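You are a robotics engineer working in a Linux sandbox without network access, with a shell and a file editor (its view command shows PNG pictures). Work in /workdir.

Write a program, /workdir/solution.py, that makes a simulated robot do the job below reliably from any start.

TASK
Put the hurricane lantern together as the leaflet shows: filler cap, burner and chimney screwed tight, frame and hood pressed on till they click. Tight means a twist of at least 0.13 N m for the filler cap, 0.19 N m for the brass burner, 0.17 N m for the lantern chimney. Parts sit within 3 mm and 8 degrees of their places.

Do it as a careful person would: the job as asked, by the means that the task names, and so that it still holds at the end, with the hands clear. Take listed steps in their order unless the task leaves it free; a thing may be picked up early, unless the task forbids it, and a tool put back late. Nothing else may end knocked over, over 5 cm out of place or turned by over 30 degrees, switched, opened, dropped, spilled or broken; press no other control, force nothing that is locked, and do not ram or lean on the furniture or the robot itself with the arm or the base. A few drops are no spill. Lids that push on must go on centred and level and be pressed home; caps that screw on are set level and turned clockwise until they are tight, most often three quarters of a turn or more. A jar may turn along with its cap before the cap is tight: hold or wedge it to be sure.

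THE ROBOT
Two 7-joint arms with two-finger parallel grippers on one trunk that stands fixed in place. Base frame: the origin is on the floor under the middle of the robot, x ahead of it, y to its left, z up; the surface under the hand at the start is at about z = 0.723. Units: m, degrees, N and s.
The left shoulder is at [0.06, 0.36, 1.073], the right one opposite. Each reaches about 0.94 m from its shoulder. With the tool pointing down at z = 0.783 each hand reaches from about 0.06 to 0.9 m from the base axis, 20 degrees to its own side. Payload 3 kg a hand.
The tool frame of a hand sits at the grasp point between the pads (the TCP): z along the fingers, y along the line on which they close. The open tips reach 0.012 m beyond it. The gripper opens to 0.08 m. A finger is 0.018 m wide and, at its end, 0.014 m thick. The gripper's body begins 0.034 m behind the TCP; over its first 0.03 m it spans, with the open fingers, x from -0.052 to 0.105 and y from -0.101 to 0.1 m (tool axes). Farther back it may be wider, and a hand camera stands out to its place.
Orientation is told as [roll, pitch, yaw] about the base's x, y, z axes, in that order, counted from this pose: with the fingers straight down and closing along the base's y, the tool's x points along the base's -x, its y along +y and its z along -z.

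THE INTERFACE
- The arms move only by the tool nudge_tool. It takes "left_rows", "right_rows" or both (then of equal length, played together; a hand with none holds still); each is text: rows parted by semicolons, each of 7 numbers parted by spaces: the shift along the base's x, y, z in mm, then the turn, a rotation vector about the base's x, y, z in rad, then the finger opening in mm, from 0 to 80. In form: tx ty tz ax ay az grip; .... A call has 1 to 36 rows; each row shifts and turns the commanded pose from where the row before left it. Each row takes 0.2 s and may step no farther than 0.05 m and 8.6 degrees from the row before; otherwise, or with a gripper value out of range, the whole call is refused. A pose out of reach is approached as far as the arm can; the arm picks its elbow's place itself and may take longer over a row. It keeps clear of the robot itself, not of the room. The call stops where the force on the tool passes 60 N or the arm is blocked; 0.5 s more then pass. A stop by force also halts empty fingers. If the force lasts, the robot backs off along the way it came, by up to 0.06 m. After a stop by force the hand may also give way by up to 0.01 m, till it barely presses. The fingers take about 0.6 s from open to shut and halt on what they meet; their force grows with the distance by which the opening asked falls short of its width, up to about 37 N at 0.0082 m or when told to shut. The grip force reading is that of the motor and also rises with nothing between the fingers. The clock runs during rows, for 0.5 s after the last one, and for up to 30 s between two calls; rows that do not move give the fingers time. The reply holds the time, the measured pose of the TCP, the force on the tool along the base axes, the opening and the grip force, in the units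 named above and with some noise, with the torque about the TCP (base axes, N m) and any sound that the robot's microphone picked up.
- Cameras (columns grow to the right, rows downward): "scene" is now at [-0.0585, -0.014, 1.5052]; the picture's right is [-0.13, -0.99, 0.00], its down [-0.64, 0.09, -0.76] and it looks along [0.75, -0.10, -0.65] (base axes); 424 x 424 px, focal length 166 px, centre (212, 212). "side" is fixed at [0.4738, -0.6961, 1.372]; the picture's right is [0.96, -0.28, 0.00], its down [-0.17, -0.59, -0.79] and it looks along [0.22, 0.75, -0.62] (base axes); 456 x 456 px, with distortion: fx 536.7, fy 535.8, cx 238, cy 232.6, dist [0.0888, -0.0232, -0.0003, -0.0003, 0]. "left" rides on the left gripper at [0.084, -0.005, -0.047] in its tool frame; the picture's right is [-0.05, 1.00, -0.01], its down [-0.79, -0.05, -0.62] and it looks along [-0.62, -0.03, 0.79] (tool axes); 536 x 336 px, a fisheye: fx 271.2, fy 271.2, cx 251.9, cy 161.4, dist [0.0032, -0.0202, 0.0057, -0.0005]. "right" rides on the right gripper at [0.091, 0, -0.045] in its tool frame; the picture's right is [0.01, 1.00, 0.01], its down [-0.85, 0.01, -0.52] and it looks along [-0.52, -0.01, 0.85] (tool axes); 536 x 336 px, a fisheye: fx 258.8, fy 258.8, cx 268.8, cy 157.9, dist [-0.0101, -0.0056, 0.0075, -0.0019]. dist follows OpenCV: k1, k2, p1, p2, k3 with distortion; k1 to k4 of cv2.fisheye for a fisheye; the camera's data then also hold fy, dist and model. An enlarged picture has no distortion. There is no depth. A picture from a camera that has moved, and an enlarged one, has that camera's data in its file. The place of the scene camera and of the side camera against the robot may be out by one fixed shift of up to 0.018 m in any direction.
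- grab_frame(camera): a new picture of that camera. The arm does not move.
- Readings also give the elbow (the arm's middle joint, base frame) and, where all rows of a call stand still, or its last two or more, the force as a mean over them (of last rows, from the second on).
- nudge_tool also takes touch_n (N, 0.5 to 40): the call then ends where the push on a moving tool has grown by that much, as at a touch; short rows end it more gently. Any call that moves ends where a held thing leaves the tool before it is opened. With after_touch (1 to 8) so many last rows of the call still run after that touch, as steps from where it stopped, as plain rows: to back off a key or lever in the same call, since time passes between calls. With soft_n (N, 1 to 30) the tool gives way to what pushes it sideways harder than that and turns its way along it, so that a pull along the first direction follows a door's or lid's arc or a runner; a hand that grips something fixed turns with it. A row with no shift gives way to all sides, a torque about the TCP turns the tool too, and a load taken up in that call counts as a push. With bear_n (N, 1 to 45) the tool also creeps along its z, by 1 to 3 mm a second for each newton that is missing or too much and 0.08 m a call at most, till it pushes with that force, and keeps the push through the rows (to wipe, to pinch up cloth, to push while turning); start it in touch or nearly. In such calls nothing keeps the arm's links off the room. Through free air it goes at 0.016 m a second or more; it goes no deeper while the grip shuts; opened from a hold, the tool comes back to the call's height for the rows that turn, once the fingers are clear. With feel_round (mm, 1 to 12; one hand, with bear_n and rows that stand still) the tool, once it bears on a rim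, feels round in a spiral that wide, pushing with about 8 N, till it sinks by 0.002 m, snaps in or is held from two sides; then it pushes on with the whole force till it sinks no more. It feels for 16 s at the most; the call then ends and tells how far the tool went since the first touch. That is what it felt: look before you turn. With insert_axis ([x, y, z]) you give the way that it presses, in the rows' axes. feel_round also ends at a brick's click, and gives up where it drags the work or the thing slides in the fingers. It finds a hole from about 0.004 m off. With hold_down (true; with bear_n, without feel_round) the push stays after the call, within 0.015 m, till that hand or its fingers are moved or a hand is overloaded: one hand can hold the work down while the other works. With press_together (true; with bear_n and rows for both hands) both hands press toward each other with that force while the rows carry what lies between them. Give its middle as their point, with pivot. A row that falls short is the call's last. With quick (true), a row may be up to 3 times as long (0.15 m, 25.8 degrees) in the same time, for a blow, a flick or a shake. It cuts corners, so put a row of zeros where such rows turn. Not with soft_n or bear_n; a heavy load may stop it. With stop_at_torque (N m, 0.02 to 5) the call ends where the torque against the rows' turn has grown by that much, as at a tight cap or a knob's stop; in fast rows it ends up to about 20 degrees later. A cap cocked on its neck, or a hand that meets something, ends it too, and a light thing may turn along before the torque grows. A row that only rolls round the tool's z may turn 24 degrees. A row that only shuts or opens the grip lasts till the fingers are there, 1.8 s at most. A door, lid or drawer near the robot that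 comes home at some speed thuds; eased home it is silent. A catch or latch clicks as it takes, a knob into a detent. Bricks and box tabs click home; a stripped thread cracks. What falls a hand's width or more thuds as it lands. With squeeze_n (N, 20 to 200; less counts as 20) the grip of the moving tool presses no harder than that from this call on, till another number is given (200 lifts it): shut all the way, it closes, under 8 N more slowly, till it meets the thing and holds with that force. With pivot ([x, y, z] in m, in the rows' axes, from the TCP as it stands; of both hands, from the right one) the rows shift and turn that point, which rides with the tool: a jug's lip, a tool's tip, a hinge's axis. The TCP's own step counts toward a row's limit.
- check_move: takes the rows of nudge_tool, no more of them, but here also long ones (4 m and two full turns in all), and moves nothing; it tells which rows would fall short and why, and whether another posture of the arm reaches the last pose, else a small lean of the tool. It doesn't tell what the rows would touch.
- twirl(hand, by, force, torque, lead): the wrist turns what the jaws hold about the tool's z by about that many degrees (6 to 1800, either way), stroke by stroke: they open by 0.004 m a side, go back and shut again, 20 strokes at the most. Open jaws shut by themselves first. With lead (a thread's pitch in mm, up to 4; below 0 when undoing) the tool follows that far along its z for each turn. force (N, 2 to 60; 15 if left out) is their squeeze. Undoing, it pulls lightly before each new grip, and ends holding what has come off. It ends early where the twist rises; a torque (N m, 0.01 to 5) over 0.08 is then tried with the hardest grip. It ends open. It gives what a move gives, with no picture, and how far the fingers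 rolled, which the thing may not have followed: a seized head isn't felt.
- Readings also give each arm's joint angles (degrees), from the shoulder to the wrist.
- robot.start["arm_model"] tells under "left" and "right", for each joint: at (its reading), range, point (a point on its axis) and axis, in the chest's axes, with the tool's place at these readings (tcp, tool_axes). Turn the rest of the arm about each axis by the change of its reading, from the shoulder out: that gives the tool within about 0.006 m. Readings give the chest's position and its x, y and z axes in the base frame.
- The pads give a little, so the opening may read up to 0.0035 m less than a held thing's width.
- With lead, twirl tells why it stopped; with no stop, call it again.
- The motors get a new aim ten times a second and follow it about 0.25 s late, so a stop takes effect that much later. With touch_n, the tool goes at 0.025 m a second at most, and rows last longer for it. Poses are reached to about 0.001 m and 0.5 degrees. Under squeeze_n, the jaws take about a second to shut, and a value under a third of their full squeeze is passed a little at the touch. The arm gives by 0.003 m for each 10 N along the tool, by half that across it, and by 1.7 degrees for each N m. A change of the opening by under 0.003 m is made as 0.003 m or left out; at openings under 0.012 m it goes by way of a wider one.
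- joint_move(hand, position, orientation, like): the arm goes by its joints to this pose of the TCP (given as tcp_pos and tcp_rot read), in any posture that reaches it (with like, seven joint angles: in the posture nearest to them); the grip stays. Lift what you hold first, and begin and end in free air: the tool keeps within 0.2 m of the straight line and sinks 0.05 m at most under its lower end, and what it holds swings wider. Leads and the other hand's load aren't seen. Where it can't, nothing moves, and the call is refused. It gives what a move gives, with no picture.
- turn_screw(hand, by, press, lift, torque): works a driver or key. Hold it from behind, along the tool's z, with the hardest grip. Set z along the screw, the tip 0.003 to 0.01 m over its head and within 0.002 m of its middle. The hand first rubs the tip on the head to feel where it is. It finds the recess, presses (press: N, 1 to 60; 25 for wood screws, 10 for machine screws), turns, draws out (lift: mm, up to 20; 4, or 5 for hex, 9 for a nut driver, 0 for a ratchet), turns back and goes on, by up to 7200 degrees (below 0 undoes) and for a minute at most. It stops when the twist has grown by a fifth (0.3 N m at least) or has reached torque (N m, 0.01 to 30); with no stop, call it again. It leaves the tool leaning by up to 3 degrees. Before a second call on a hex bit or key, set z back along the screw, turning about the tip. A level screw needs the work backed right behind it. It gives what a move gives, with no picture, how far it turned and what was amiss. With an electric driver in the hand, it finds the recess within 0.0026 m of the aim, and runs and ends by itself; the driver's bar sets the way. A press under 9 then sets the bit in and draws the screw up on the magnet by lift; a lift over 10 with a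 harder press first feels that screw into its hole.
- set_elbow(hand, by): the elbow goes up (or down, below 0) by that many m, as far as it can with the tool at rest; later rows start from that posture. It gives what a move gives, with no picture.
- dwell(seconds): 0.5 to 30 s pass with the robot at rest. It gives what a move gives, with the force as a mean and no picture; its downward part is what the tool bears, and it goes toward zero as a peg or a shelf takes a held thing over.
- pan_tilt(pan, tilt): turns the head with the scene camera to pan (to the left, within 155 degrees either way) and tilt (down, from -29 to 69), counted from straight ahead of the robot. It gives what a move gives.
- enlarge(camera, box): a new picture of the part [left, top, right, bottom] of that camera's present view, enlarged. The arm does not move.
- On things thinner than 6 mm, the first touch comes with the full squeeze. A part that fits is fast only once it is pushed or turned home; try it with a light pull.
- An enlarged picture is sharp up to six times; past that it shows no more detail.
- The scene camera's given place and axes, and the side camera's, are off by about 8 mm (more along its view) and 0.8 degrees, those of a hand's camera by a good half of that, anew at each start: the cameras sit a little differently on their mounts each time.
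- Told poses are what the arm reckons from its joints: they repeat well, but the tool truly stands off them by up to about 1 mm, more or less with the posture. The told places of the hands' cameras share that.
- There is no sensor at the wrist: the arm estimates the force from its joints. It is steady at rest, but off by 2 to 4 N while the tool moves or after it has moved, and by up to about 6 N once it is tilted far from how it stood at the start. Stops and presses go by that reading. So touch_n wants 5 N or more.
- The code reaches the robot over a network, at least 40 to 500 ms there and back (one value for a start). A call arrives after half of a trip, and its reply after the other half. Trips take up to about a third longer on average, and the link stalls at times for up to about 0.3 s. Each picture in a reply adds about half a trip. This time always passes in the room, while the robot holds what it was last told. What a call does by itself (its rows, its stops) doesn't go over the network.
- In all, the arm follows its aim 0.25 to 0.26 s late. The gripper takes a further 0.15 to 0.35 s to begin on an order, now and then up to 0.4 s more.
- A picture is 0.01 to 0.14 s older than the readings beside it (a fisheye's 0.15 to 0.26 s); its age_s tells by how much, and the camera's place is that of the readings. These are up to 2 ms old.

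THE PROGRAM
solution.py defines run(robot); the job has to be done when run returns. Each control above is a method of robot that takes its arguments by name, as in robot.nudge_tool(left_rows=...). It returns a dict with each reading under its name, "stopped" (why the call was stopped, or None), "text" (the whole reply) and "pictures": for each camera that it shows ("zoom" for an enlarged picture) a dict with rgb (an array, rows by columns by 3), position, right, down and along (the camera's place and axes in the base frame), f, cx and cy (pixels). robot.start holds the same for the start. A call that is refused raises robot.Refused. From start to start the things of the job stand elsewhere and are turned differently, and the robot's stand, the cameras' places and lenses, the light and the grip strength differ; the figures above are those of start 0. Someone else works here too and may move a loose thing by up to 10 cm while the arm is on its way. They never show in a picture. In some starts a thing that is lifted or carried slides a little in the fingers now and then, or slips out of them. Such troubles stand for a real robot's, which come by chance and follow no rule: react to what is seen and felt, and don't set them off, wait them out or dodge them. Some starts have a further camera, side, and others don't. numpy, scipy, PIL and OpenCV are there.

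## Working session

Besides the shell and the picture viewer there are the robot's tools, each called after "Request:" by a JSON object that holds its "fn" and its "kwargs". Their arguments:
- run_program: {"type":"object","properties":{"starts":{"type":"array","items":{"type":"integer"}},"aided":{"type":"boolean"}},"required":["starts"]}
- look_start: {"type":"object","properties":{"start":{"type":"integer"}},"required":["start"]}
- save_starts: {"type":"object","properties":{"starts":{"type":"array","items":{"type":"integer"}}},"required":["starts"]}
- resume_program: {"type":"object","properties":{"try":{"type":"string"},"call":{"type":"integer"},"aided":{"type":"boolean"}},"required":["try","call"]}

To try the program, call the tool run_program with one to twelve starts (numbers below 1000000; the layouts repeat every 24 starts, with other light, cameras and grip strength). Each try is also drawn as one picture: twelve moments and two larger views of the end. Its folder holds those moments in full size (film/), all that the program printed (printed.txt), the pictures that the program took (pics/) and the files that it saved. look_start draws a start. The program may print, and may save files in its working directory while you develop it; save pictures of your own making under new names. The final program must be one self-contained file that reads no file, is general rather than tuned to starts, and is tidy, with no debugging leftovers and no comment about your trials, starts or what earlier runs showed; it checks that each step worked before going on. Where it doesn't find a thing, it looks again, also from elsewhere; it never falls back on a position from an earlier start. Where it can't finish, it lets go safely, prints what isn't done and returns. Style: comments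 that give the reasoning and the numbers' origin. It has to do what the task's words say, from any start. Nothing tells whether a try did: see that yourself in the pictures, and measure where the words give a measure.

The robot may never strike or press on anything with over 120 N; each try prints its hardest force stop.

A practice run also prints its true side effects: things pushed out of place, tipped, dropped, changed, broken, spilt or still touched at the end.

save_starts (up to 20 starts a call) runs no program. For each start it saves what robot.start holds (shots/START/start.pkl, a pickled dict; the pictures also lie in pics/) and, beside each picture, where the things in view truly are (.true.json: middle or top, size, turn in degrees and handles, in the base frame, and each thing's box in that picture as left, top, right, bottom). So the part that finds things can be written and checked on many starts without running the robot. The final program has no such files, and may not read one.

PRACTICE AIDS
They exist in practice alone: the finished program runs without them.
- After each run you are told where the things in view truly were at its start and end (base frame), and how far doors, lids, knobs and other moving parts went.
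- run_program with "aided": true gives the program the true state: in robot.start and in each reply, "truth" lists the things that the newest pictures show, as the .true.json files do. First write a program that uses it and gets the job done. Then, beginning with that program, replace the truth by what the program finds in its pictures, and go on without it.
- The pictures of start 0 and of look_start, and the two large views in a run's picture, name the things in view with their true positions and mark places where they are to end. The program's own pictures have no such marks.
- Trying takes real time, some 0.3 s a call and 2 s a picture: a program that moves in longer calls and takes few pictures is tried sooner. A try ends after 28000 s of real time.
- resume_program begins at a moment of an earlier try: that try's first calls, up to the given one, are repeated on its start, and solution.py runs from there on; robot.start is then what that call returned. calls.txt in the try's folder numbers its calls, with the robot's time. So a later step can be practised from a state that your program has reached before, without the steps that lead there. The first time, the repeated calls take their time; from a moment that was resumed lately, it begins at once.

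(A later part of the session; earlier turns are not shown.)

```bash
cd /workdir && cat src/c_parts.py
```

```text
# --------------------------------------------------------------------------------------
# The lantern's parts, measured in close-ups of a lantern whose tank is 118 mm across.
# All parts of one lantern share one scale, which is measured on the tank.
# --------------------------------------------------------------------------------------

SOCKET_X = 48.9  # the frame's two sockets lie on the tank's x axis,
FILLER_Y = -41.2  # the filler neck on its y axis
BOARD_THICKNESS = 6.5
TIP = 12.0  # the fingertips reach so far beyond the TCP


def bore(radius, depth):
    """The start of a profile whose foot is hollow."""
    return [(0, depth, 0), (radius, depth, 0), (radius, 0, 1)]


def frame_leg(side):
    path = [(SOCKET_X, 14.5), (SOCKET_X, 23.1), (55.5, 38.2), (55.5, 84.1), (45.0, 103.0), (30.0, 103.4)]
    pin = Lathe("blue", [(0, 0, 0), (3.5, 0, 1), (4.3, 1.2, 0), (4.3, 14.5, 0)], Pose(side * SOCKET_X * X))
    return [pin] + tube("blue", 4.7, [(side * x, 0, z) for x, z in path])


SHAPES = {
    "tank": Shape([
        Lathe("blue", [(0, 0, 0), (59.6, 0, 1), (59.6, 2, 0), (57.4, 6, 0), (57.4, 28.9, 0), (58.9, 29.7, 1),
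                       (57.0, 31.9, 1), (0, 31.9, 0)]),
        Lathe("brass", [(9.7, 31.9, 1), (9.7, 43.9, 1), (6.7, 43.9, 1), (6.7, 31.9, 0)]),
        Lathe("brass", [(6.3, 31.9, 1), (6.3, 39.5, 0), (5.5, 40.7, 0), (4.6, 40.7, 1), (0, 40.7, 0)],
              Pose(FILLER_Y * Y)),
        *(Lathe("blue", [(7.7, 31.9, 1), (7.7, 45.8, 1), (4.9, 45.6, 1), (4.9, 31.9, 0)], Pose(side * SOCKET_X * X))
          for side in (1, -1))], is_round=False),
    "cap": Shape([Lathe("brass", [*bore(7.4, 9), (10.9, 0, 1), (10.9, 11.4, 0), (9.8, 14.1, 1), (0, 14.1, 0)])]),
    "burner": Shape([Lathe("brass", [*bore(10.7, 12), (16.5, 0, 1), (16.4, 17.8, 1), (7.4, 18.3, 1), (7.4, 30.0, 1),
                                     (4.3, 29.7, 1), (4.3, 15, 0)])]),
    "wick": Shape([
        Lathe("steel", [(0, 0, 0), (3.0, 0, 0), (3.7, 2, 0), (3.7, 35.2, 0)]),
        Lathe("brass", [(3.7, 35.2, 0), (6.4, 35.2, 1), (6.4, 45.9, 1), (3.4, 45.9, 1)]),
        Lathe("dark", [(3.4, 45.9, 0), (3.4, 50.0, 0), (2.3, 51.6, 0), (0, 51.6, 0)])]),
    "cone": Shape([Lathe("steel", [*bore(18.4, 30), (23.9, 0, 1), (23.9, 24.6, 1), (19.7, 24.6, 1), (19.7, 31.8, 0),
                                   (17.7, 40.8, 0), (11.0, 48.6, 1), (8.5, 48.6, 1)]),
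                   Lathe("dark", [(8.5, 48.6, 0), (0, 48.6, 0)])]),
    "plate": Shape([Lathe("blue", [(20.3, 0, 1), (41.4, 0, 1), (41.4, 8.6, 1), (39.6, 8.6, 1), (39.6, 2.4, 1),
                                   (25.0, 2.4, 1), (25.0, 8.6, 1), (23.1, 8.6, 1), (23.1, 2.4, 1), (20.3, 2.4, 1),
                                   (20.3, 0, 0)])]),
    "globe": Shape([Lathe("clear", [(28.7, 0, 1), (28.7, 6.5, 0), (32.3, 15.0, 0), (33.9, 21.7, 0), (34.7, 28.0, 0),
                                    (33.0, 40.8, 0), (24.7, 64.0, 0), (24.7, 72.4, 1), (22.2, 72.4, 1)])]),
    "guard": Shape([ring("steel", 36.6, 38.7, 0, 2.2), ring("steel", 36.6, 38.7, 45.3, 47.5)]),
    "frame": Shape([
        Lathe("blue", [(26.0, 95.6, 1), (29.3, 95.6, 1), (29.3, 108.8, 1), (18.1, 108.8, 0)]),
        Lathe("brass", [(18.1, 108.8, 1), (18.1, 116.3, 1), (15.0, 116.3, 1), (15.0, 103.8, 0)]),
        *frame_leg(1), *frame_leg(-1)], is_round=False),
    "chimney": Shape([Lathe("blue", [*bore(19.1, 20), (23.3, 0, 1), (23.3, 21.9, 0), (22.2, 24.6, 1), (6.6, 24.7, 1)]),
                      Lathe("steel", [(6.6, 24.7, 0), (6.6, 30.6, 0), (5.6, 32.2, 1), (0, 32.2, 0)])]),
    "hood": Shape([Lathe("blue", [*bore(7.0, 8), (27.7, 0, 1), (27.7, 3.8, 1), (10.1, 14.3, 0), (4.7, 14.3, 1)]),
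                   Lathe("brass", [(4.7, 14.3, 0), (4.7, 21.0, 0), (9.5, 21.0, 1), (9.5, 26.7, 0), (7.4, 28.7, 0),
                                   (0, 28.7, 0)])]),
}


class Grip:
    """Where the fingers hold a part by its top end: how far down the pads may come over its foot, how wide
    it is there, and how far that is from its axis (the plate and the guard are wider than the jaws open).
    short: how much sooner than with its highest grip the fingers then meet what it goes on
    spare: how much wider than it the jaws open
    feel:  how much deeper the fingers go, to feel for what it stands on
    """
    LEANS = (0, 10, 20, 30, 40, 50, 60, 72, 85, -15, -30, -45, -60, -72)

    def __init__(self, scale, height, width, off_axis=0.0, short=0.0, spare=15, feel=0, leans=None):
        self.height, self.width, self.off_axis, self.short = scale * np.array([height, width, off_axis, short])
        self.opening, self.feel, self.leans = min(self.width + spare, 80), feel, leans or self.LEANS

    def grasp(self, azimuth, lean):
        """The tool's pose in the part's own axes. The more the fingers lean, the nearer the pads'
        low corner comes to the line of contact, so that the pads still cover it."""
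        R = tool_axes(azimuth, lean)
        ahead = about(Z, azimuth) @ X * (1 if lean >= 0 else -1)
        corner = self.height * Z + ahead * np.interp(abs(lean), [0, 20, 45, 90], [-9, -3, 0, 4.5])
        return Pose(corner - R @ [9 if lean >= 0 else -9, -self.off_axis, TIP], R)


class BodyGrip(Grip):
    """For a fallen part, from its side or its foot: its thickest place lies 4 mm inside the fingertips."""
    LEANS = (*range(-170, -60, 10), *range(70, 190, 10))

    def grasp(self, azimuth, lean):
        R = tool_axes(azimuth, lean)
        return Pose(self.height * Z - R @ [0, -self.off_axis, TIP - 4], R)


class Part(Thing):
    """A part and how it is handled.
    heights: of its foot over the tank's foot as it meets its mate, as far as the hand can lower
             it, and at home
    grips:   to put it on with, the better one first
    rests:   the tilts at which its outline lets it lie steady
    twist:   what the task calls tight (N m); turn_grip is the grip for that
    """

    def __init__(self, scale, name, heights, grips, body_grip=None, rests=(0,), twist=0, turn_grip=None, clicks=False):
        super().__init__(SHAPES[name].scaled(scale))
        self.name, self.rests, self.twist, self.clicks = name, rests, twist, clicks
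        self.entry, self.lowered, home = scale * np.array(heights)
        self.seat = Pose([0, scale * FILLER_Y * (name == "cap"), home])
        self.grips, self.body_grip, self.turn_grip = grips, body_grip, turn_grip or grips[0]
        self.off_axis = grips[0].off_axis > 0
        self.azimuths = np.array([90, 270]) if name == "frame" else np.arange(0, 360, 15)
        self.squeeze = 20 if name == "globe" else 200  # the gentlest grip for glass
        # The share of its edges that shows in a good picture: less of glass and of thin wire.
        self.clarity = {"globe": 0.35, "guard": 0.5, "plate": 0.55}.get(name, 0.65)
        self.handled = False  # it has been in the hand
        self.mistaken = []  # where something else was taken for it

    @property
    def fallen(self):
        """It could stand, but does not."""
        return self.rests[0] == 0 and self.pose.tilt > 40

    def rest_near(self, tilt):
        return min(self.rests, key=lambda rest: abs(rest - tilt))

    def settled(self, ground):
        """Its pose once it has toppled to the nearest of its rests."""
        R = about(unit(np.cross(Z, self.pose.axis)), self.rest_near(self.pose.tilt) - self.pose.tilt) @ self.pose.R
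        return Pose([*self.middle[:2], ground] + self.shape.rest(R), R)

    def flipped(self, pose):
        return pose.turned(about(pose.R[:, 0], 180), pose(self.shape.middle))


def make_parts(scale):
    """In the leaflet's order."""
    part, grip, body = (functools.partial(kind, scale) for kind in (Part, Grip, BodyGrip))
    return [
        part("tank", (0, 0, 0), [grip(33.9, 19.4)]),
        part("cap", (40.7, 35.5, 32.0), [grip(6.0, 21.8)], body(3.5, 21.8), (0, 88, 180), twist=0.13),
        part("burner", (43.9, 38.2, 32.4), [grip(19.8, 14.8)], body(8.0, 33.0), (0, 90, 128, 180),
             twist=0.19, turn_grip=grip(8.0, 33.0)),
        part("wick", (62.4, 27.2, 27.2), [grip(37.2, 12.8), grip(22.0, 12.8, short=17.2)], None, (86,)),
        part("cone", (79.0, 32.0, 32.0), [grip(16.0, 47.8)], body(12.0, 47.8), (0, 95, 180)),
        # The plate's hole leaves a finger little room, and only 2 mm of its rims stand over its stand's peg.
        part("plate", (80.6, 76.5, 56.6),
             [grip(6.3, 18.3, 32.2, spare=10, feel=4, leans=(0,)), grip(3.6, 18.3, 32.2, short=2.7, spare=10)],
             body(-2.0, 22.0, 30.3, spare=9), (0, 180)),
        part("globe", (65.2, 59.3, 59.3), [grip(65.0, 49.4)], body(28.0, 69.4), (0, 82, 103, 180)),
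        part("guard", (131.7, 93.0, 59.3), [grip(41.0, 3.3, 37.7)], None, (0, 90)),
        part("frame", (45.8, 33.3, 32.0), [grip(110.0, 36.2)], None, (74,), clicks=True),
        part("chimney", (148.3, 145.5, 141.0), [grip(12.0, 46.6)], body(9.0, 46.6), (0, 90, 155, 180), twist=0.17),
        part("hood", (173.2, 167.2, 165.8), [grip(18.0, 19.0)], body(1.9, 55.4), (0, 128, 180), clicks=True),
    ]


def make_board(scale):
    """The felt board's wooden rim, and the stands that are fixed on it."""
    corners = np.array([(1, 1, 0), (1, -1, 0), (-1, -1, 0), (-1, 1, 0), (1, 1, 0)])
    lines = [corners[k:k + 2] * half for k in range(4) for half in ((138, 333, 0), (132, 327, 0))]
    stands = [ring("wood", 1, radius, 0, height, Pose([x, y, 0]))
              for x, y, radius, height in ((-80, 257, 7, 37), (-78, -160, 9, 16), (-78, -258, 9, 16), (49, 267, 27, 14))]
    return Shape([Lines(scale * np.array(lines))], is_round=False), Shape(stands).scaled(scale)
```

```bash
cd /workdir && cat src/d_vision.py
```

```text
# --------------------------------------------------------------------------------------
# Pictures, and the fit of a shape to the edges in them.
# --------------------------------------------------------------------------------------

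DIRECTIONS = 8  # the coarse search sorts edges into so many directions
# A fit's steps: how far (mm) an edge of the picture may lie from the shape's and still pull at it.
NARROW = (2.0, 1.2, 0.7, 0.4, 0.25)
WIDE = (4.0, 3.0, *NARROW)
FIXED = 1e-4  # the spread of something that a fit is not to change
COLOURS = ("blue", "brass", "plain")


def ramp(value, low, high):
    return np.clip((value - low) / (high - low), 0, 1)


def chroma(rgb):
    """How much bluer than red, and than green, whatever the brightness."""
    level = np.log(rgb.astype(np.float32) + 15)
    return level[..., 2:] - level[..., :2]


def edge_strength(across, whole, grain):
    """From 0 to 1, for a slope that stands out of the grain and lies mostly across a line."""
    clear = across ** 2 / (across ** 2 + (2.5 * grain) ** 2)
    bold = 0.6 + 0.4 * across / (across + 0.05)
    return clear * bold * np.square(np.square(np.square(across / (whole + 1e-6))))


class Mount:
    """A camera's own errors: the shift (mm) and turn (mrad) against its told place, and its tint."""

    def __init__(self):
        self.error = np.zeros(6)
        self.tint = np.zeros(2)

    def correct(self, told):
        return told @ Pose(self.error[:3], rot(self.error[3:] / 1000))


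class View:
    """An enlarged picture, which is a plain pinhole view. The blockers stand in its way."""

    def __init__(self, picture, mount, blockers=()):
        self.rgb, self.mount, self.blockers = picture["rgb"], mount, blockers
        self.told = camera_pose(picture)
        self.f = picture["f"]
        self.centre = np.array([picture["cx"], picture["cy"]]) - 0.5
        # In the logarithm an edge is as strong in the hand's shadow as in the light.
        level = cv2.GaussianBlur(np.log(self.rgb.astype(np.float32) + 25), (0, 0), 1.0)
        self.slope_x = cv2.Sobel(level, -1, 1, 0, scale=1 / 8)
        self.slope_y = cv2.Sobel(level, -1, 0, 1, scale=1 / 8)
        self.grain = max(0.002, float(np.median(np.sqrt((self.slope_x ** 2 + self.slope_y ** 2).sum(2)))))
        self.clue_maps = {}

    @property
    def camera(self):
        return self.mount.correct(self.told)

    def project(self, points):
        q = self.camera.local(points)
        return self.centre + self.f * q[..., :2] / np.maximum(q[..., 2:], 1.0)

    def zoom(self, point):
        """Pixels to a mm at this point."""
        return self.f / max(self.camera.local(point)[2], 30.0)

    def shows(self, points):
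        """Which points are inside the picture and not behind a blocker."""
        uv = self.project(points)
        seen = ((uv > 3) & (uv < np.array(self.rgb.shape[1::-1]) - 4)).all(-1)
        eye = self.camera.p
        for blocker in self.blockers if seen.any() else ():
            seen[seen] = ~blocker.hides(points[seen], eye)
        return seen

    def past(self, *blockers):
        """The same view, with more things in its way."""
        view = copy.copy(self)
        view.blockers = [*self.blockers, *blockers]
        return view

    def erase(self, thing, faces=True):
        """Wipes out a thing that has been found, or its edges alone, so that it is not taken for another."""
        mask = np.zeros(self.rgb.shape[:2], np.uint8)
        if faces:
            for body in thing.shape.bodies:
                outline = cv2.convexHull(np.int32(self.project(thing.pose(body.surface(4.0)))))
                cv2.fillConvexPoly(mask, outline, 1)
        else:
            edges = Shape(thing.shape.bodies).edges(thing.pose.local(self.camera.p), 0.7)[0]
            cv2.polylines(mask, np.int32(self.project(thing.pose(edges)))[:, None], True, 1)
        mask = cv2.dilate(mask, np.ones((7, 7))) > 0
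        self.slope_x[mask] = self.slope_y[mask] = 0
        for maps in self.clue_maps.values():
            maps[:, mask[::2, ::2]] = maps[:, mask[::2, ::2]] > 0

    def edges_across(self, uv, normals, reach):
        """Offsets (px) and strengths of the edges that cross each normal squarely."""
        steps = np.arange(-reach - 1, reach + 2, dtype=np.float32)
        at = (uv[:, None] + steps[:, None] * normals[:, None]).astype(np.float32)
        sx = cv2.remap(self.slope_x, at, None, cv2.INTER_LINEAR)
        sy = cv2.remap(self.slope_y, at, None, cv2.INTER_LINEAR)
        nx, ny = normals.astype(np.float32).T[:, :, None, None]
        across = np.sqrt(((sx * nx + sy * ny) ** 2).sum(2))
        whole = np.sqrt((sx ** 2 + sy ** 2).sum(2))[:, 1:-1]
        low, mid, high = across[:, :-2], across[:, 1:-1], across[:, 2:]
        peak = (mid >= low) & (mid > high)
        offsets = steps[1:-1] + peak * 0.5 * (high - low) / np.maximum(2 * mid - low - high, 1e-9)
        return offsets, peak * edge_strength(mid, whole, self.grain)

    def colours(self, rgb):
        """How well pixels agree with each of COLOURS. Against the table, the enamel's blue
        stands 0.25 to 0.6 over its green and the brass's 0.2 to 0.9 under it, unless it glares."""
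        over_red, over_green = np.moveaxis(chroma(rgb) - self.mount.tint, -1, 0)
        blue = ramp(over_green, 0.1, 0.25) * ramp(over_red, 0.2, 0.45)
        brass = np.maximum(ramp(-over_green, 0.12, 0.35), ramp(rgb[..., :2].min(-1).astype(float), 215, 245))
        return [blue, brass, ramp(np.hypot(over_red, over_green), 0.5, 0.25)]

    def clues(self, slack):
        """Half-size maps of each edge direction and each colour within slack (px) of a pixel.
        They hold 0 where the picture tells nothing, else 1 to 255."""
        size = 2 * max(1, round(slack / 2)) + 1
        if size not in self.clue_maps:
            rgb, sx, sy = (cv2.resize(layer, None, fx=0.5, fy=0.5, interpolation=cv2.INTER_AREA)
                           for layer in (self.rgb, self.slope_x, self.slope_y))
            xx, xy, yy = (sx * sx).sum(2), (sx * sy).sum(2), (sy * sy).sum(2)
            disc = cv2.getStructuringElement(cv2.MORPH_ELLIPSE, (size, size))
            layers = []
            for turn in np.pi * np.arange(DIRECTIONS, dtype=np.float32) / DIRECTIONS:
                across = np.sqrt(abs(xx * np.sin(turn) ** 2 - xy * np.sin(2 * turn) + yy * np.cos(turn) ** 2))
                near = cv2.dilate(edge_strength(across, np.sqrt(xx + yy), self.grain), disc)
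                layers.append(near - 0.7 * cv2.blur(near, (7 * size, 7 * size)))  # in clutter anything matches
            layers += [cv2.dilate(layer, disc) for layer in self.colours(rgb)]
            v, u = 8 * np.indices(xx[::4, ::4].shape) + 3.5
            rays = np.dstack([u - self.centre[0], v - self.centre[1], np.full(u.shape, self.f)])
            told = cv2.resize(np.uint8(self.shows(self.camera(300 * unit(rays)))), xx.shape[::-1])
            told[[0, -1]] = told[:, [0, -1]] = 0
            self.clue_maps[size] = ((1 + 254 * np.clip(layers, 0, 1)) * told).astype(np.uint8)
        return self.clue_maps[size]

    def tally(self, spots, offsets, layers, slack):
        """With a pattern of clues set on each spot: how many are borne out, and how many in view."""
        maps = self.clues(slack * self.zoom(spots.mean(0)))
        camera = self.camera
        q, t = camera.local(spots).astype(np.float32), (offsets @ camera.R).astype(np.float32)
        factor = np.float32(self.f / 2) / np.maximum(q[:, 2:] + t[:, 2], 1)
        u, v = (np.clip((q[:, k, None] + t[:, k]) * factor + np.float32(self.centre[k] / 2 + 0.25),
                        0, maps.shape[2 - k] - 1).astype(np.int32) for k in (0, 1))
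        found = maps.take((np.int32(layers) * maps.shape[1] + v) * maps.shape[2] + u)
        return np.array([found.sum(1) / 255, np.count_nonzero(found, 1)])

    def tally_edges(self, shape, spots, R, slack):
        pose = Pose(spots.mean(0), R)
        points, tangents = shape.edges(pose.local(self.camera.p), shape.extent / 7)
        du, dv = (self.project(pose(points + tangents)) - self.project(pose(points))).T
        return self.tally(spots, points @ R.T, np.rint(np.arctan2(dv, du) / np.pi * DIRECTIONS) % DIRECTIONS, slack)


def camera_pose(picture):
    axes = np.c_[picture["right"], picture["down"], picture["along"]]
    return Pose(1000 * np.asarray(picture["position"]), rot(rotvec(axes)))


class Match:
    """The edge points of a shape in one view, with the picture's edges near each."""

    def __init__(self, view, shape, pose, scale, reach):
        self.view = view
        points, tangents = shape.edges(pose.local(view.camera.p) / scale, max(0.7, shape.extent / 35))
        world = pose(scale * points)
        uv = view.project(world)
        run = view.project(world + tangents @ pose.R.T) - uv
        self.zoom = view.zoom(pose(scale * shape.middle))
        keep = view.shows(world) & (np.linalg.norm(run, axis=1) > 0.2 * self.zoom)
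        self.points, self.uv = points[keep], uv[keep]
        self.normals = unit(run[keep, ::-1] * [1, -1])
        if keep.any():
            self.offsets, self.strengths = view.edges_across(self.uv, self.normals, int(reach * self.zoom) + 3)

    def misses(self, pose, scale, blur):
        """For each point: how far off its likely edge it is (px), and how sure that edge is."""
        now = ((self.view.project(pose(scale * self.points)) - self.uv) * self.normals).sum(1)
        miss = now[:, None] - self.offsets
        weight = self.strengths * np.exp(-0.5 * (miss / max(blur * self.zoom, 0.8)) ** 2)
        total = weight.sum(1) + 1e-9
        return (weight * miss).sum(1) / total, total / (total + 0.15), weight.max(1)


class Fit:
    """A shape's pose, with the share of its edges that the pictures bear out, and how many
    edge points that is beyond the 0.3 that chance gives."""

    def __init__(self, pose, scale, borne_out):
        self.pose, self.scale = pose, scale
        self.support, self.evidence = float(np.mean(borne_out)), float(np.sum(borne_out - 0.3))


def fit(shape, views, guess, blurs=NARROW, shift=10.0, tilt=10.0,
        scale_spread=FIXED ** 2, mount=None, anchors=()):
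    """Pulls the shape's edges onto those of the pictures, ever more choosily (blurs, in mm).
    shift, tilt and scale_spread tell how far the first guess may be off. With a mount, that
    camera's seat is solved for too, helped by anchors: (view, shape, known pose)."""
    pose, scale = guess, 1.0
    # The mount's spreads are the stated ones for a hand camera: 4 to 5 mm and 0.45 degrees.
    spread = np.r_[np.ones(3) * shift, np.radians([tilt, tilt, FIXED if shape.is_round else 20.0]),
                   scale_spread, np.array([3, 3, 5, 8, 8, 8]) * (1.0 if mount else FIXED)]
    for blur in blurs:
        matches = [Match(view, shape, pose, scale, 2.5 * blur) for view in views]
        matches = [match for match in matches if len(match.points)]
        if not matches:
            return Fit(pose, scale, np.zeros(1))
        fixed = [(Match(*anchor, 1.0, 2.5 * blur), anchor[2], 1.0) for anchor in anchors]
        for _ in range(5):
            middle = pose(scale * shape.middle)
            drift = np.r_[middle - guess(shape.middle), rotvec(guess.R.T @ pose.R),
                          scale - 1, mount.error if mount else np.zeros(6)]
            normal, right = np.diag(spread ** -2.0), -drift / spread ** 2
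            for match, place, size in [(match, pose, scale) for match in matches] + fixed:
                view, camera = match.view, match.view.camera
                miss, weight, _ = match.misses(place, size, blur)
                arm = match.points - shape.middle
                q = camera.local(place(size * match.points))
                by_q = view.f / q[:, 2:] * np.c_[match.normals, -(match.normals * q[:, :2]).sum(1) / q[:, 2]]
                by_world = by_q @ camera.R.T * (place is pose)
                by_own = by_world @ pose.R
                by_mount = np.c_[-by_q, np.cross(by_q, q) / 1000] * (view.mount is mount)
                slopes = np.c_[by_world, scale * np.cross(arm, by_own), (arm * by_own).sum(1), by_mount]
                # Neighbouring points err together, so each counts as good to 2 blurs + 0.5 mm only.
                weight = weight / ((2 * blur + 0.5) * match.zoom) ** 2
                normal += slopes.T @ (slopes * weight[:, None])
                right -= slopes.T @ (weight * miss)
            step = 1.5 * np.linalg.solve(normal, right)  # soft matches understate the miss
            scale += step[6]
            R = pose.R @ rot(step[3:6])
            pose = Pose(middle + step[:3] - R @ (scale * shape.middle), R)
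            if mount:
                mount.error = mount.error + step[7:]
    return Fit(pose, scale, np.concatenate([match.misses(pose, scale, max(blur, 0.4))[2] for match in matches]))


def likeliest(shape, views, guesses, blur=1.5):
    """The guess with the most edge points near edges of the pictures, beyond the 0.3 that chance gives."""
    def evidence(pose):
        matches = [Match(view, shape, pose, 1.0, 2 * blur) for view in views]
        return sum((match.misses(pose, 1.0, blur)[2] - 0.3).sum() for match in matches if len(match.points))
    return max(guesses, key=evidence)


def orientations(shape, tilts):
    """All ways round at these tilts, with steps of about 12 mm at the shape's ends."""
    turns = []
    for tilt in tilts:
        sweep = shape.extent * (abs(np.sin(np.radians(tilt))) if shape.is_round else 1)
        count = int(np.clip(2 * np.pi * sweep / 12, 8, 30)) if sweep > 1 else 1
        turns += [about(Z, 360 * k / count) @ about(X, tilt) for k in range(count)]
    return turns


def grid(xs, ys, zs):
    return np.stack(np.meshgrid(xs, ys, zs, indexing="ij"), -1).reshape(-1, 3).astype(float)


def search(shape, views, floor, turns, slack=2.5, count=6, relief=None):
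    """Rests the shape on every point of the floor, or on the relief there, in every turn, and returns the
    likeliest poses. Its outline is worked out once for each patch of 90 mm, and only where its colour shows."""
    layer = DIRECTIONS + COLOURS.index(shape.colour)
    patches = np.unique(floor[:, :2] // 90 @ [1, 1000], return_inverse=True)[1]
    found = []
    for patch in np.unique(patches):
        ground = floor[patches == patch]
        probes = ground[::23, None] + shape.swatch
        seeing = [view for view in views if view.shows(probes).mean() > 0.1]
        if sum(view.tally(ground, shape.swatch, layer, slack)[0].max() for view in seeing) < 3:
            continue
        for R in turns:
            spots = ground + shape.rest(R)
            if relief:  # which is a little too full, so a lower place is tried as well
                lifts = relief.depths(spots[:, None] + shape.cloud[::len(shape.cloud) // 150] @ R.T)[0].max(1)
                spots = np.vstack([spots + np.outer(lifts - lower, Z) for lower in (0, 5)])
            hits, tried = sum(view.tally(spots, shape.swatch @ R.T, layer, slack) for view in seeing)
            colour = hits / (tried + 1)
            spots, colour = spots[colour > 0.55], colour[colour > 0.55]
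            if len(spots):
                hits, tried = sum(view.tally_edges(shape, spots, R, slack) for view in seeing)
                score = colour * hits / (tried + 30)  # a few edge points prove little
                found.append((score.max(), Pose(spots[score.argmax()], R)))
    best = []
    for _, pose in sorted(found, key=lambda entry: -entry[0]):
        rivals = sum(np.linalg.norm(other(shape.middle) - pose(shape.middle)) < shape.extent for other in best)
        if rivals < min(3, len(turns)) and len(best) < count:
            best.append(pose)
    return best
```

```bash
cd /workdir && cat src/e_arms.py
```

```text
# --------------------------------------------------------------------------------------
# The arms: their reach, their bulk, their moves and their cameras.
# --------------------------------------------------------------------------------------

class Trouble(Exception):
    """A step did not go as planned."""


class Box:
    def __init__(self, pose, low, high):
        self.pose, self.low, self.high = pose, np.minimum(low, high), np.maximum(low, high)

    def hides(self, points, eye, margin=1.5):
        p = self.pose.local(points)
        ray = self.pose.local(eye) - p + 1e-9
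        a, b = (self.low - margin - p) / ray, (self.high + margin - p) / ray
        return np.maximum(np.minimum(a, b).max(-1), 0) < np.minimum(np.maximum(a, b).min(-1), 1)


# Corners in tool axes, from the data sheet and from pictures that one hand took of the other.
# A finger's y counts from its pad's face.
FINGER = [((-9, 0, -8), (9, 14.5, 12)), ((-10, 5, -17), (10, 21, -8)), ((-10.5, 7, -36), (10.5, 26, -17))]
PALM = [((-21, -102, -105), (21, 102, -34)), ((-53, -18, -90), (0, 18, -45)),
        ((-46, -46, -270), (46, 46, -100)), ((-75, 0, -155), (0, 75, -105))]
CAMERA = [((72, -22, -92), (116, 22, -47)), ((20, -8, -105), (80, 8, -65))]
# Balls that cover the forearm, which passes the wrist on one side: how far behind it, how far aside, radius.
FOREARM = [(0, 0, 65), (0, 80, 60), (80, 75, 60), (160, 45, 65), (240, 5, 70)]
FULL_STRETCH = 717.0  # shoulder to wrist; the links add up to 719


def finger_corners(opening):
    return [[(x, side * (y + opening / 2), z) for x, y, z in corners] for corners in FINGER for side in (1, -1)]


def hand_points(opening):
    """Points all over the hand, closer on the fingers."""
    points = []
    for boxes, spacing in ((finger_corners(opening), 4), (PALM + CAMERA, 12)):
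        for low, high in boxes:
            block = grid(*(np.linspace(a, b, 2 + int(abs(b - a) / spacing)) for a, b in zip(low, high)))
            points.append(block[((block == low) | (block == high)).any(1)])
    return np.vstack(points)


def finger_outline(opening):
    """The straight edges of the fingers that their own hand's camera sees, measured in its pictures."""
    lines = opening / 2 * Y + np.array([
        [(8.8, 9.7, -4.9), (8.8, 9.6, 10.35)], [(8.8, 1.5, 10.35), (8.8, 14.5, 10.35)],
        [(8.8, 8.7, -4.9), (-8.8, 8.7, -5.1)], [(-8.8, 1.5, -5.1), (-8.8, 8.7, -5.1)],
        [(8.8, 1.5, -4.9), (8.8, 8.7, -4.9)], [(-8.8, 7.8, -5.1), (-10, 16.9, -21)],
        [(8.8, 14.5, 10.35), (8.8, 14.7, -4.9)], [(8.8, 15.8, -4.9), (10.4, 26.75, -24)]])
    return Shape([Lines(lines), Lines(lines * [1, -1, 1])])


class Link:
    """The line to the robot, with its newest readings and the clicks heard so far."""

    def __init__(self, robot):
        self.robot, self.readings, self.clicks = robot, robot.start, 0

    def call(self, name, **arguments):
        try:
            reply = getattr(self.robot, name)(**arguments)
        except self.robot.Refused as refusal:
            raise Trouble(f"{name} was refused: {refusal}")
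        if "left_tcp_pos" in reply:
            self.readings = reply
        self.clicks += bool(re.search("heard:.*(snap|click)", reply["text"]))
        return reply


class Arm:
    def __init__(self, link, name):
        self.link, self.name = link, name
        self.side = 1 if name == "left" else -1
        self.opening = 80.0
        start = link.robot.start
        chest = Pose(1000 * np.array(start["chest position"]), np.array(start["chest axes"]).T)
        model = start["arm_model"][name]
        self.zero = np.radians(model["at"])
        self.low, self.high = np.radians(model["range"]).T
        self.pivots = chest(1000 * np.array(model["point"]))
        self.axes = unit(np.array(model["axis"])) @ chest.R.T
        self.zero_tool = chest @ Pose(1000 * np.array(model["tcp"]), np.array(model["tool_axes"]).T)
        self.shoulder = self.pivots[0]
        picture = start["pictures"][name]
        self.lens = picture["f"], np.array([picture["cx"], picture["cy"]]), picture["rgb"].shape[1::-1]
        self.camera_seat = self.pose.inverse() @ camera_pose(picture)
        self.mount = Mount()
        self.aim = self.pose  # rows count from this commanded pose; the tool hunts round it by 0.5 mm

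    # ---- readings

    def read(self, what):
        return np.array(self.link.readings[f"{self.name}_{what}"], float)

    @property
    def pose(self):
        turn = Rotation.from_euler("xyz", self.read("tcp_rot"), degrees=True).as_matrix()
        return Pose(1000 * self.read("tcp_pos"), turn @ DOWN)

    @property
    def width(self):
        return 1000 * float(self.read("gripper_width"))

    @property
    def force(self):
        return self.read("wrist_force")

    @property
    def twist(self):
        return self.read("wrist_torque")[2]

    def rolled(self, start):
        return heading(start.R.T @ self.aim.R[:, 0])

    def bearing(self, point):
        return heading(point - self.shoulder)

    def distance(self, points):
        return np.linalg.norm((points - self.shoulder)[..., :2], axis=-1)

    # ---- reach

    def chain(self, joints):
        """Tool pose and joint axes for many postures at once."""
        R, p = np.eye(3)[None].repeat(len(joints), 0), np.zeros((len(joints), 3))
        axes, pivots = [], []
        for axis, pivot, turn in zip(self.axes, self.pivots, (joints - self.zero).T):
            axes.append(R @ axis)
            pivots.append(R @ pivot + p)
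            R = R @ rot(turn[:, None] * axis)
            p = pivots[-1] - R @ pivot
        return R @ self.zero_tool.p + p, R @ self.zero_tool.R, np.stack(axes, 1), np.stack(pivots, 1)

    def solve(self, poses):
        """Postures for tool poses, and the slack of each: how many mm the arm could still stretch,
        less if a joint is near its stop (1 mm a degree). Below 0 the pose is out of reach."""
        p, R = np.array([pose.p for pose in poses]), np.array([pose.R for pose in poses])
        usual = np.radians([0, 35, 0, 95, 0, 50, 0])  # elbow up, hand down over the table
        joints = usual[None].repeat(len(p), 0)
        joints[:, 0] = np.arctan2(*(p - self.shoulder)[:, 1::-1].T) * self.axes[0, 2]
        _, now, axes, _ = self.chain(joints)
        own = now.transpose(0, 2, 1) @ R
        roll = np.arctan2(own[:, 1, 0] - own[:, 0, 1], own[:, 0, 0] + own[:, 1, 1])
        middle = (self.low[6] + self.high[6]) / 2
        roll *= np.sign((axes[:, 6] * now[:, :, 2]).sum(1))
        joints[:, 6] = middle + np.radians(wrap(np.degrees(roll - middle)))
        for _ in range(25):
            at, now, axes, pivots = self.chain(joints)
            miss = np.c_[(p - at) / 300, rotvec(R @ now.transpose(0, 2, 1))]
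            slopes = np.concatenate([np.cross(axes, at[:, None] - pivots) / 300, axes], 2)
            normal = slopes.transpose(0, 2, 1) @ slopes + 0.002 * np.eye(6)
            step = (slopes @ np.linalg.solve(normal, miss[..., None]))[..., 0]
            joints = joints + step / np.maximum(1, np.abs(step).max(1, keepdims=True) / 0.4)
            joints[:, 3] = np.maximum(joints[:, 3], np.radians(30))  # the arm is straight at 27
        stretch = FULL_STRETCH - np.linalg.norm(pivots[:, 4] + p - at - self.shoulder, axis=1)
        stops = np.degrees(np.minimum(joints - self.low, self.high - joints).min(1)) - 4
        slack = np.minimum(stretch, stops)
        return joints, np.where(np.linalg.norm(miss, axis=1) < 0.01, slack, np.minimum(slack, -1))

    def bulk(self, poses, joints, points):
        """Where the points that ride with the tool are at each pose, and the forearm's underside."""
        _, _, axes, pivots = self.chain(joints)
        wrist, back = pivots[:, 4], -axes[:, 4] * np.sign(self.axes[4] @ (self.pivots[4] - self.pivots[3]))
        dome = unit(grid(range(-3, 4), range(-3, 4), (-3, -1)))
        balls = [(wrist + behind * back - aside * axes[:, 5])[:, None] + radius * dome
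                 for behind, aside, radius in FOREARM]
        return np.concatenate([[pose(points) for pose in poses], *balls], 1, dtype=np.float32)

    # ---- moves

    def move(self, *poses, step=5.0, turn=8.0, jaws=None, **options):
        """Goes through the poses with at most step mm and turn degrees a row, comes to rest, and then
        sets the jaws. Tells whether one of the stops that were asked for ended the move."""
        rows, first = [], self.aim
        for pose in poses:
            distance, angle = self.aim.gap(pose)
            count = max(1, int(np.ceil(max(distance / step, angle / turn))))
            rows += [(*(pose.p - self.aim.p) / count, *rotvec(pose.R @ self.aim.R.T) / count, self.opening)] * count
            self.aim = pose
        rows += [(0, 0, 0, 0, 0, 0, self.opening)] * (2 if poses else 0)
        if jaws is not None:
            self.opening = min(jaws, 80.0)
            rows.append((0, 0, 0, 0, 0, 0, self.opening))
        last, self.aim = self.aim, first
        for start in range(0, len(rows), 36):
            text = ";".join(" ".join(f"{value:.5f}" for value in row) for row in rows[start:start + 36])
            reply = self.link.call("nudge_tool", **{f"{self.name}_rows": text}, **options)
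            stopped = reply["stopped"] or "out of reach" in reply["text"] and "it is out of reach"
            if stopped:
                self.aim = self.pose
                if "row's line" in reply["text"]:  # a touch leaves the commanded pose on its line
                    way = last.p - first.p
                    self.aim = first.toward(last, (self.pose.p - first.p) @ way / (way @ way))
                if "asked" in stopped and options.keys() & {"touch_n", "stop_at_torque"}:
                    return True
                raise Trouble(stopped)
        self.aim = last
        return False

    def shift(self, by, **options):
        return self.move(self.aim.moved(by), **options)

    def roll(self, angle, turn, **options):
        """About the fingers' axis; clockwise, seen from the wrist, for an angle above 0."""
        return self.move(self.aim @ Pose(R=about(Z, angle)), turn=turn, **options)

    def ease(self, **options):
        """Takes all load off the tool."""
        self.move(self.pose, **options)

    def raise_elbow(self):
        """The elbow wanders sideways from move to move, but the plans reckon with it up."""
        planned = self.chain(self.solve([self.pose])[0])[3][0, 3]
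        if np.linalg.norm(planned - 1000 * self.read("elbow")) > 40:
            self.link.call("set_elbow", hand=self.name, by=0.2)

    def press(self, push, unloaded, rounds=4):
        """Bears down with this push (N) and with none sideways, or till something gives way.
        unloaded is the force reading in free air.
        Far out, the arm gives by 0.55 mm a newton and, as it does, strays outward by 0.3 of that."""
        outward, level = unit((self.pose.p - self.shoulder) * [1, 1, 0]), self.pose.p[2]
        for _ in range(rounds):
            force = self.force - unloaded
            if (abs(push - force[2]) < 3 and np.hypot(*force[:2]) < 4) or self.pose.p[2] < level - 1:
                break
            self.shift(0.55 * (force[2] - push) * (Z + 0.3 * outward) + 0.15 * force * [1, 1, 0])

    # ---- pictures

    def look(self, point, radius, at_fingers=False):
        """An enlarged picture of as much of the ball round a point as the camera has in view."""
        q = self.mount.correct(self.pose @ self.camera_seat).local(point)
        f, centre, size = self.lens
        half = np.clip(f * np.arcsin(min(1, radius / np.linalg.norm(q))), size[0] / 12, size[1] / 2)
        middle = centre + f * np.arctan2(np.hypot(q[0], q[1]), q[2]) * unit(q[:2])
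        middle = np.clip(middle, half, np.array(size) - half)
        box = [int(value) for value in (*(middle - half), *(middle + half))]
        picture = self.link.call("enlarge", camera=self.name, box=box)["pictures"]["zoom"]
        blockers = [] if at_fingers else finger_corners(self.width) + PALM[:1]
        return View(picture, self.mount, [Box(self.pose, *corners) for corners in blockers])
```

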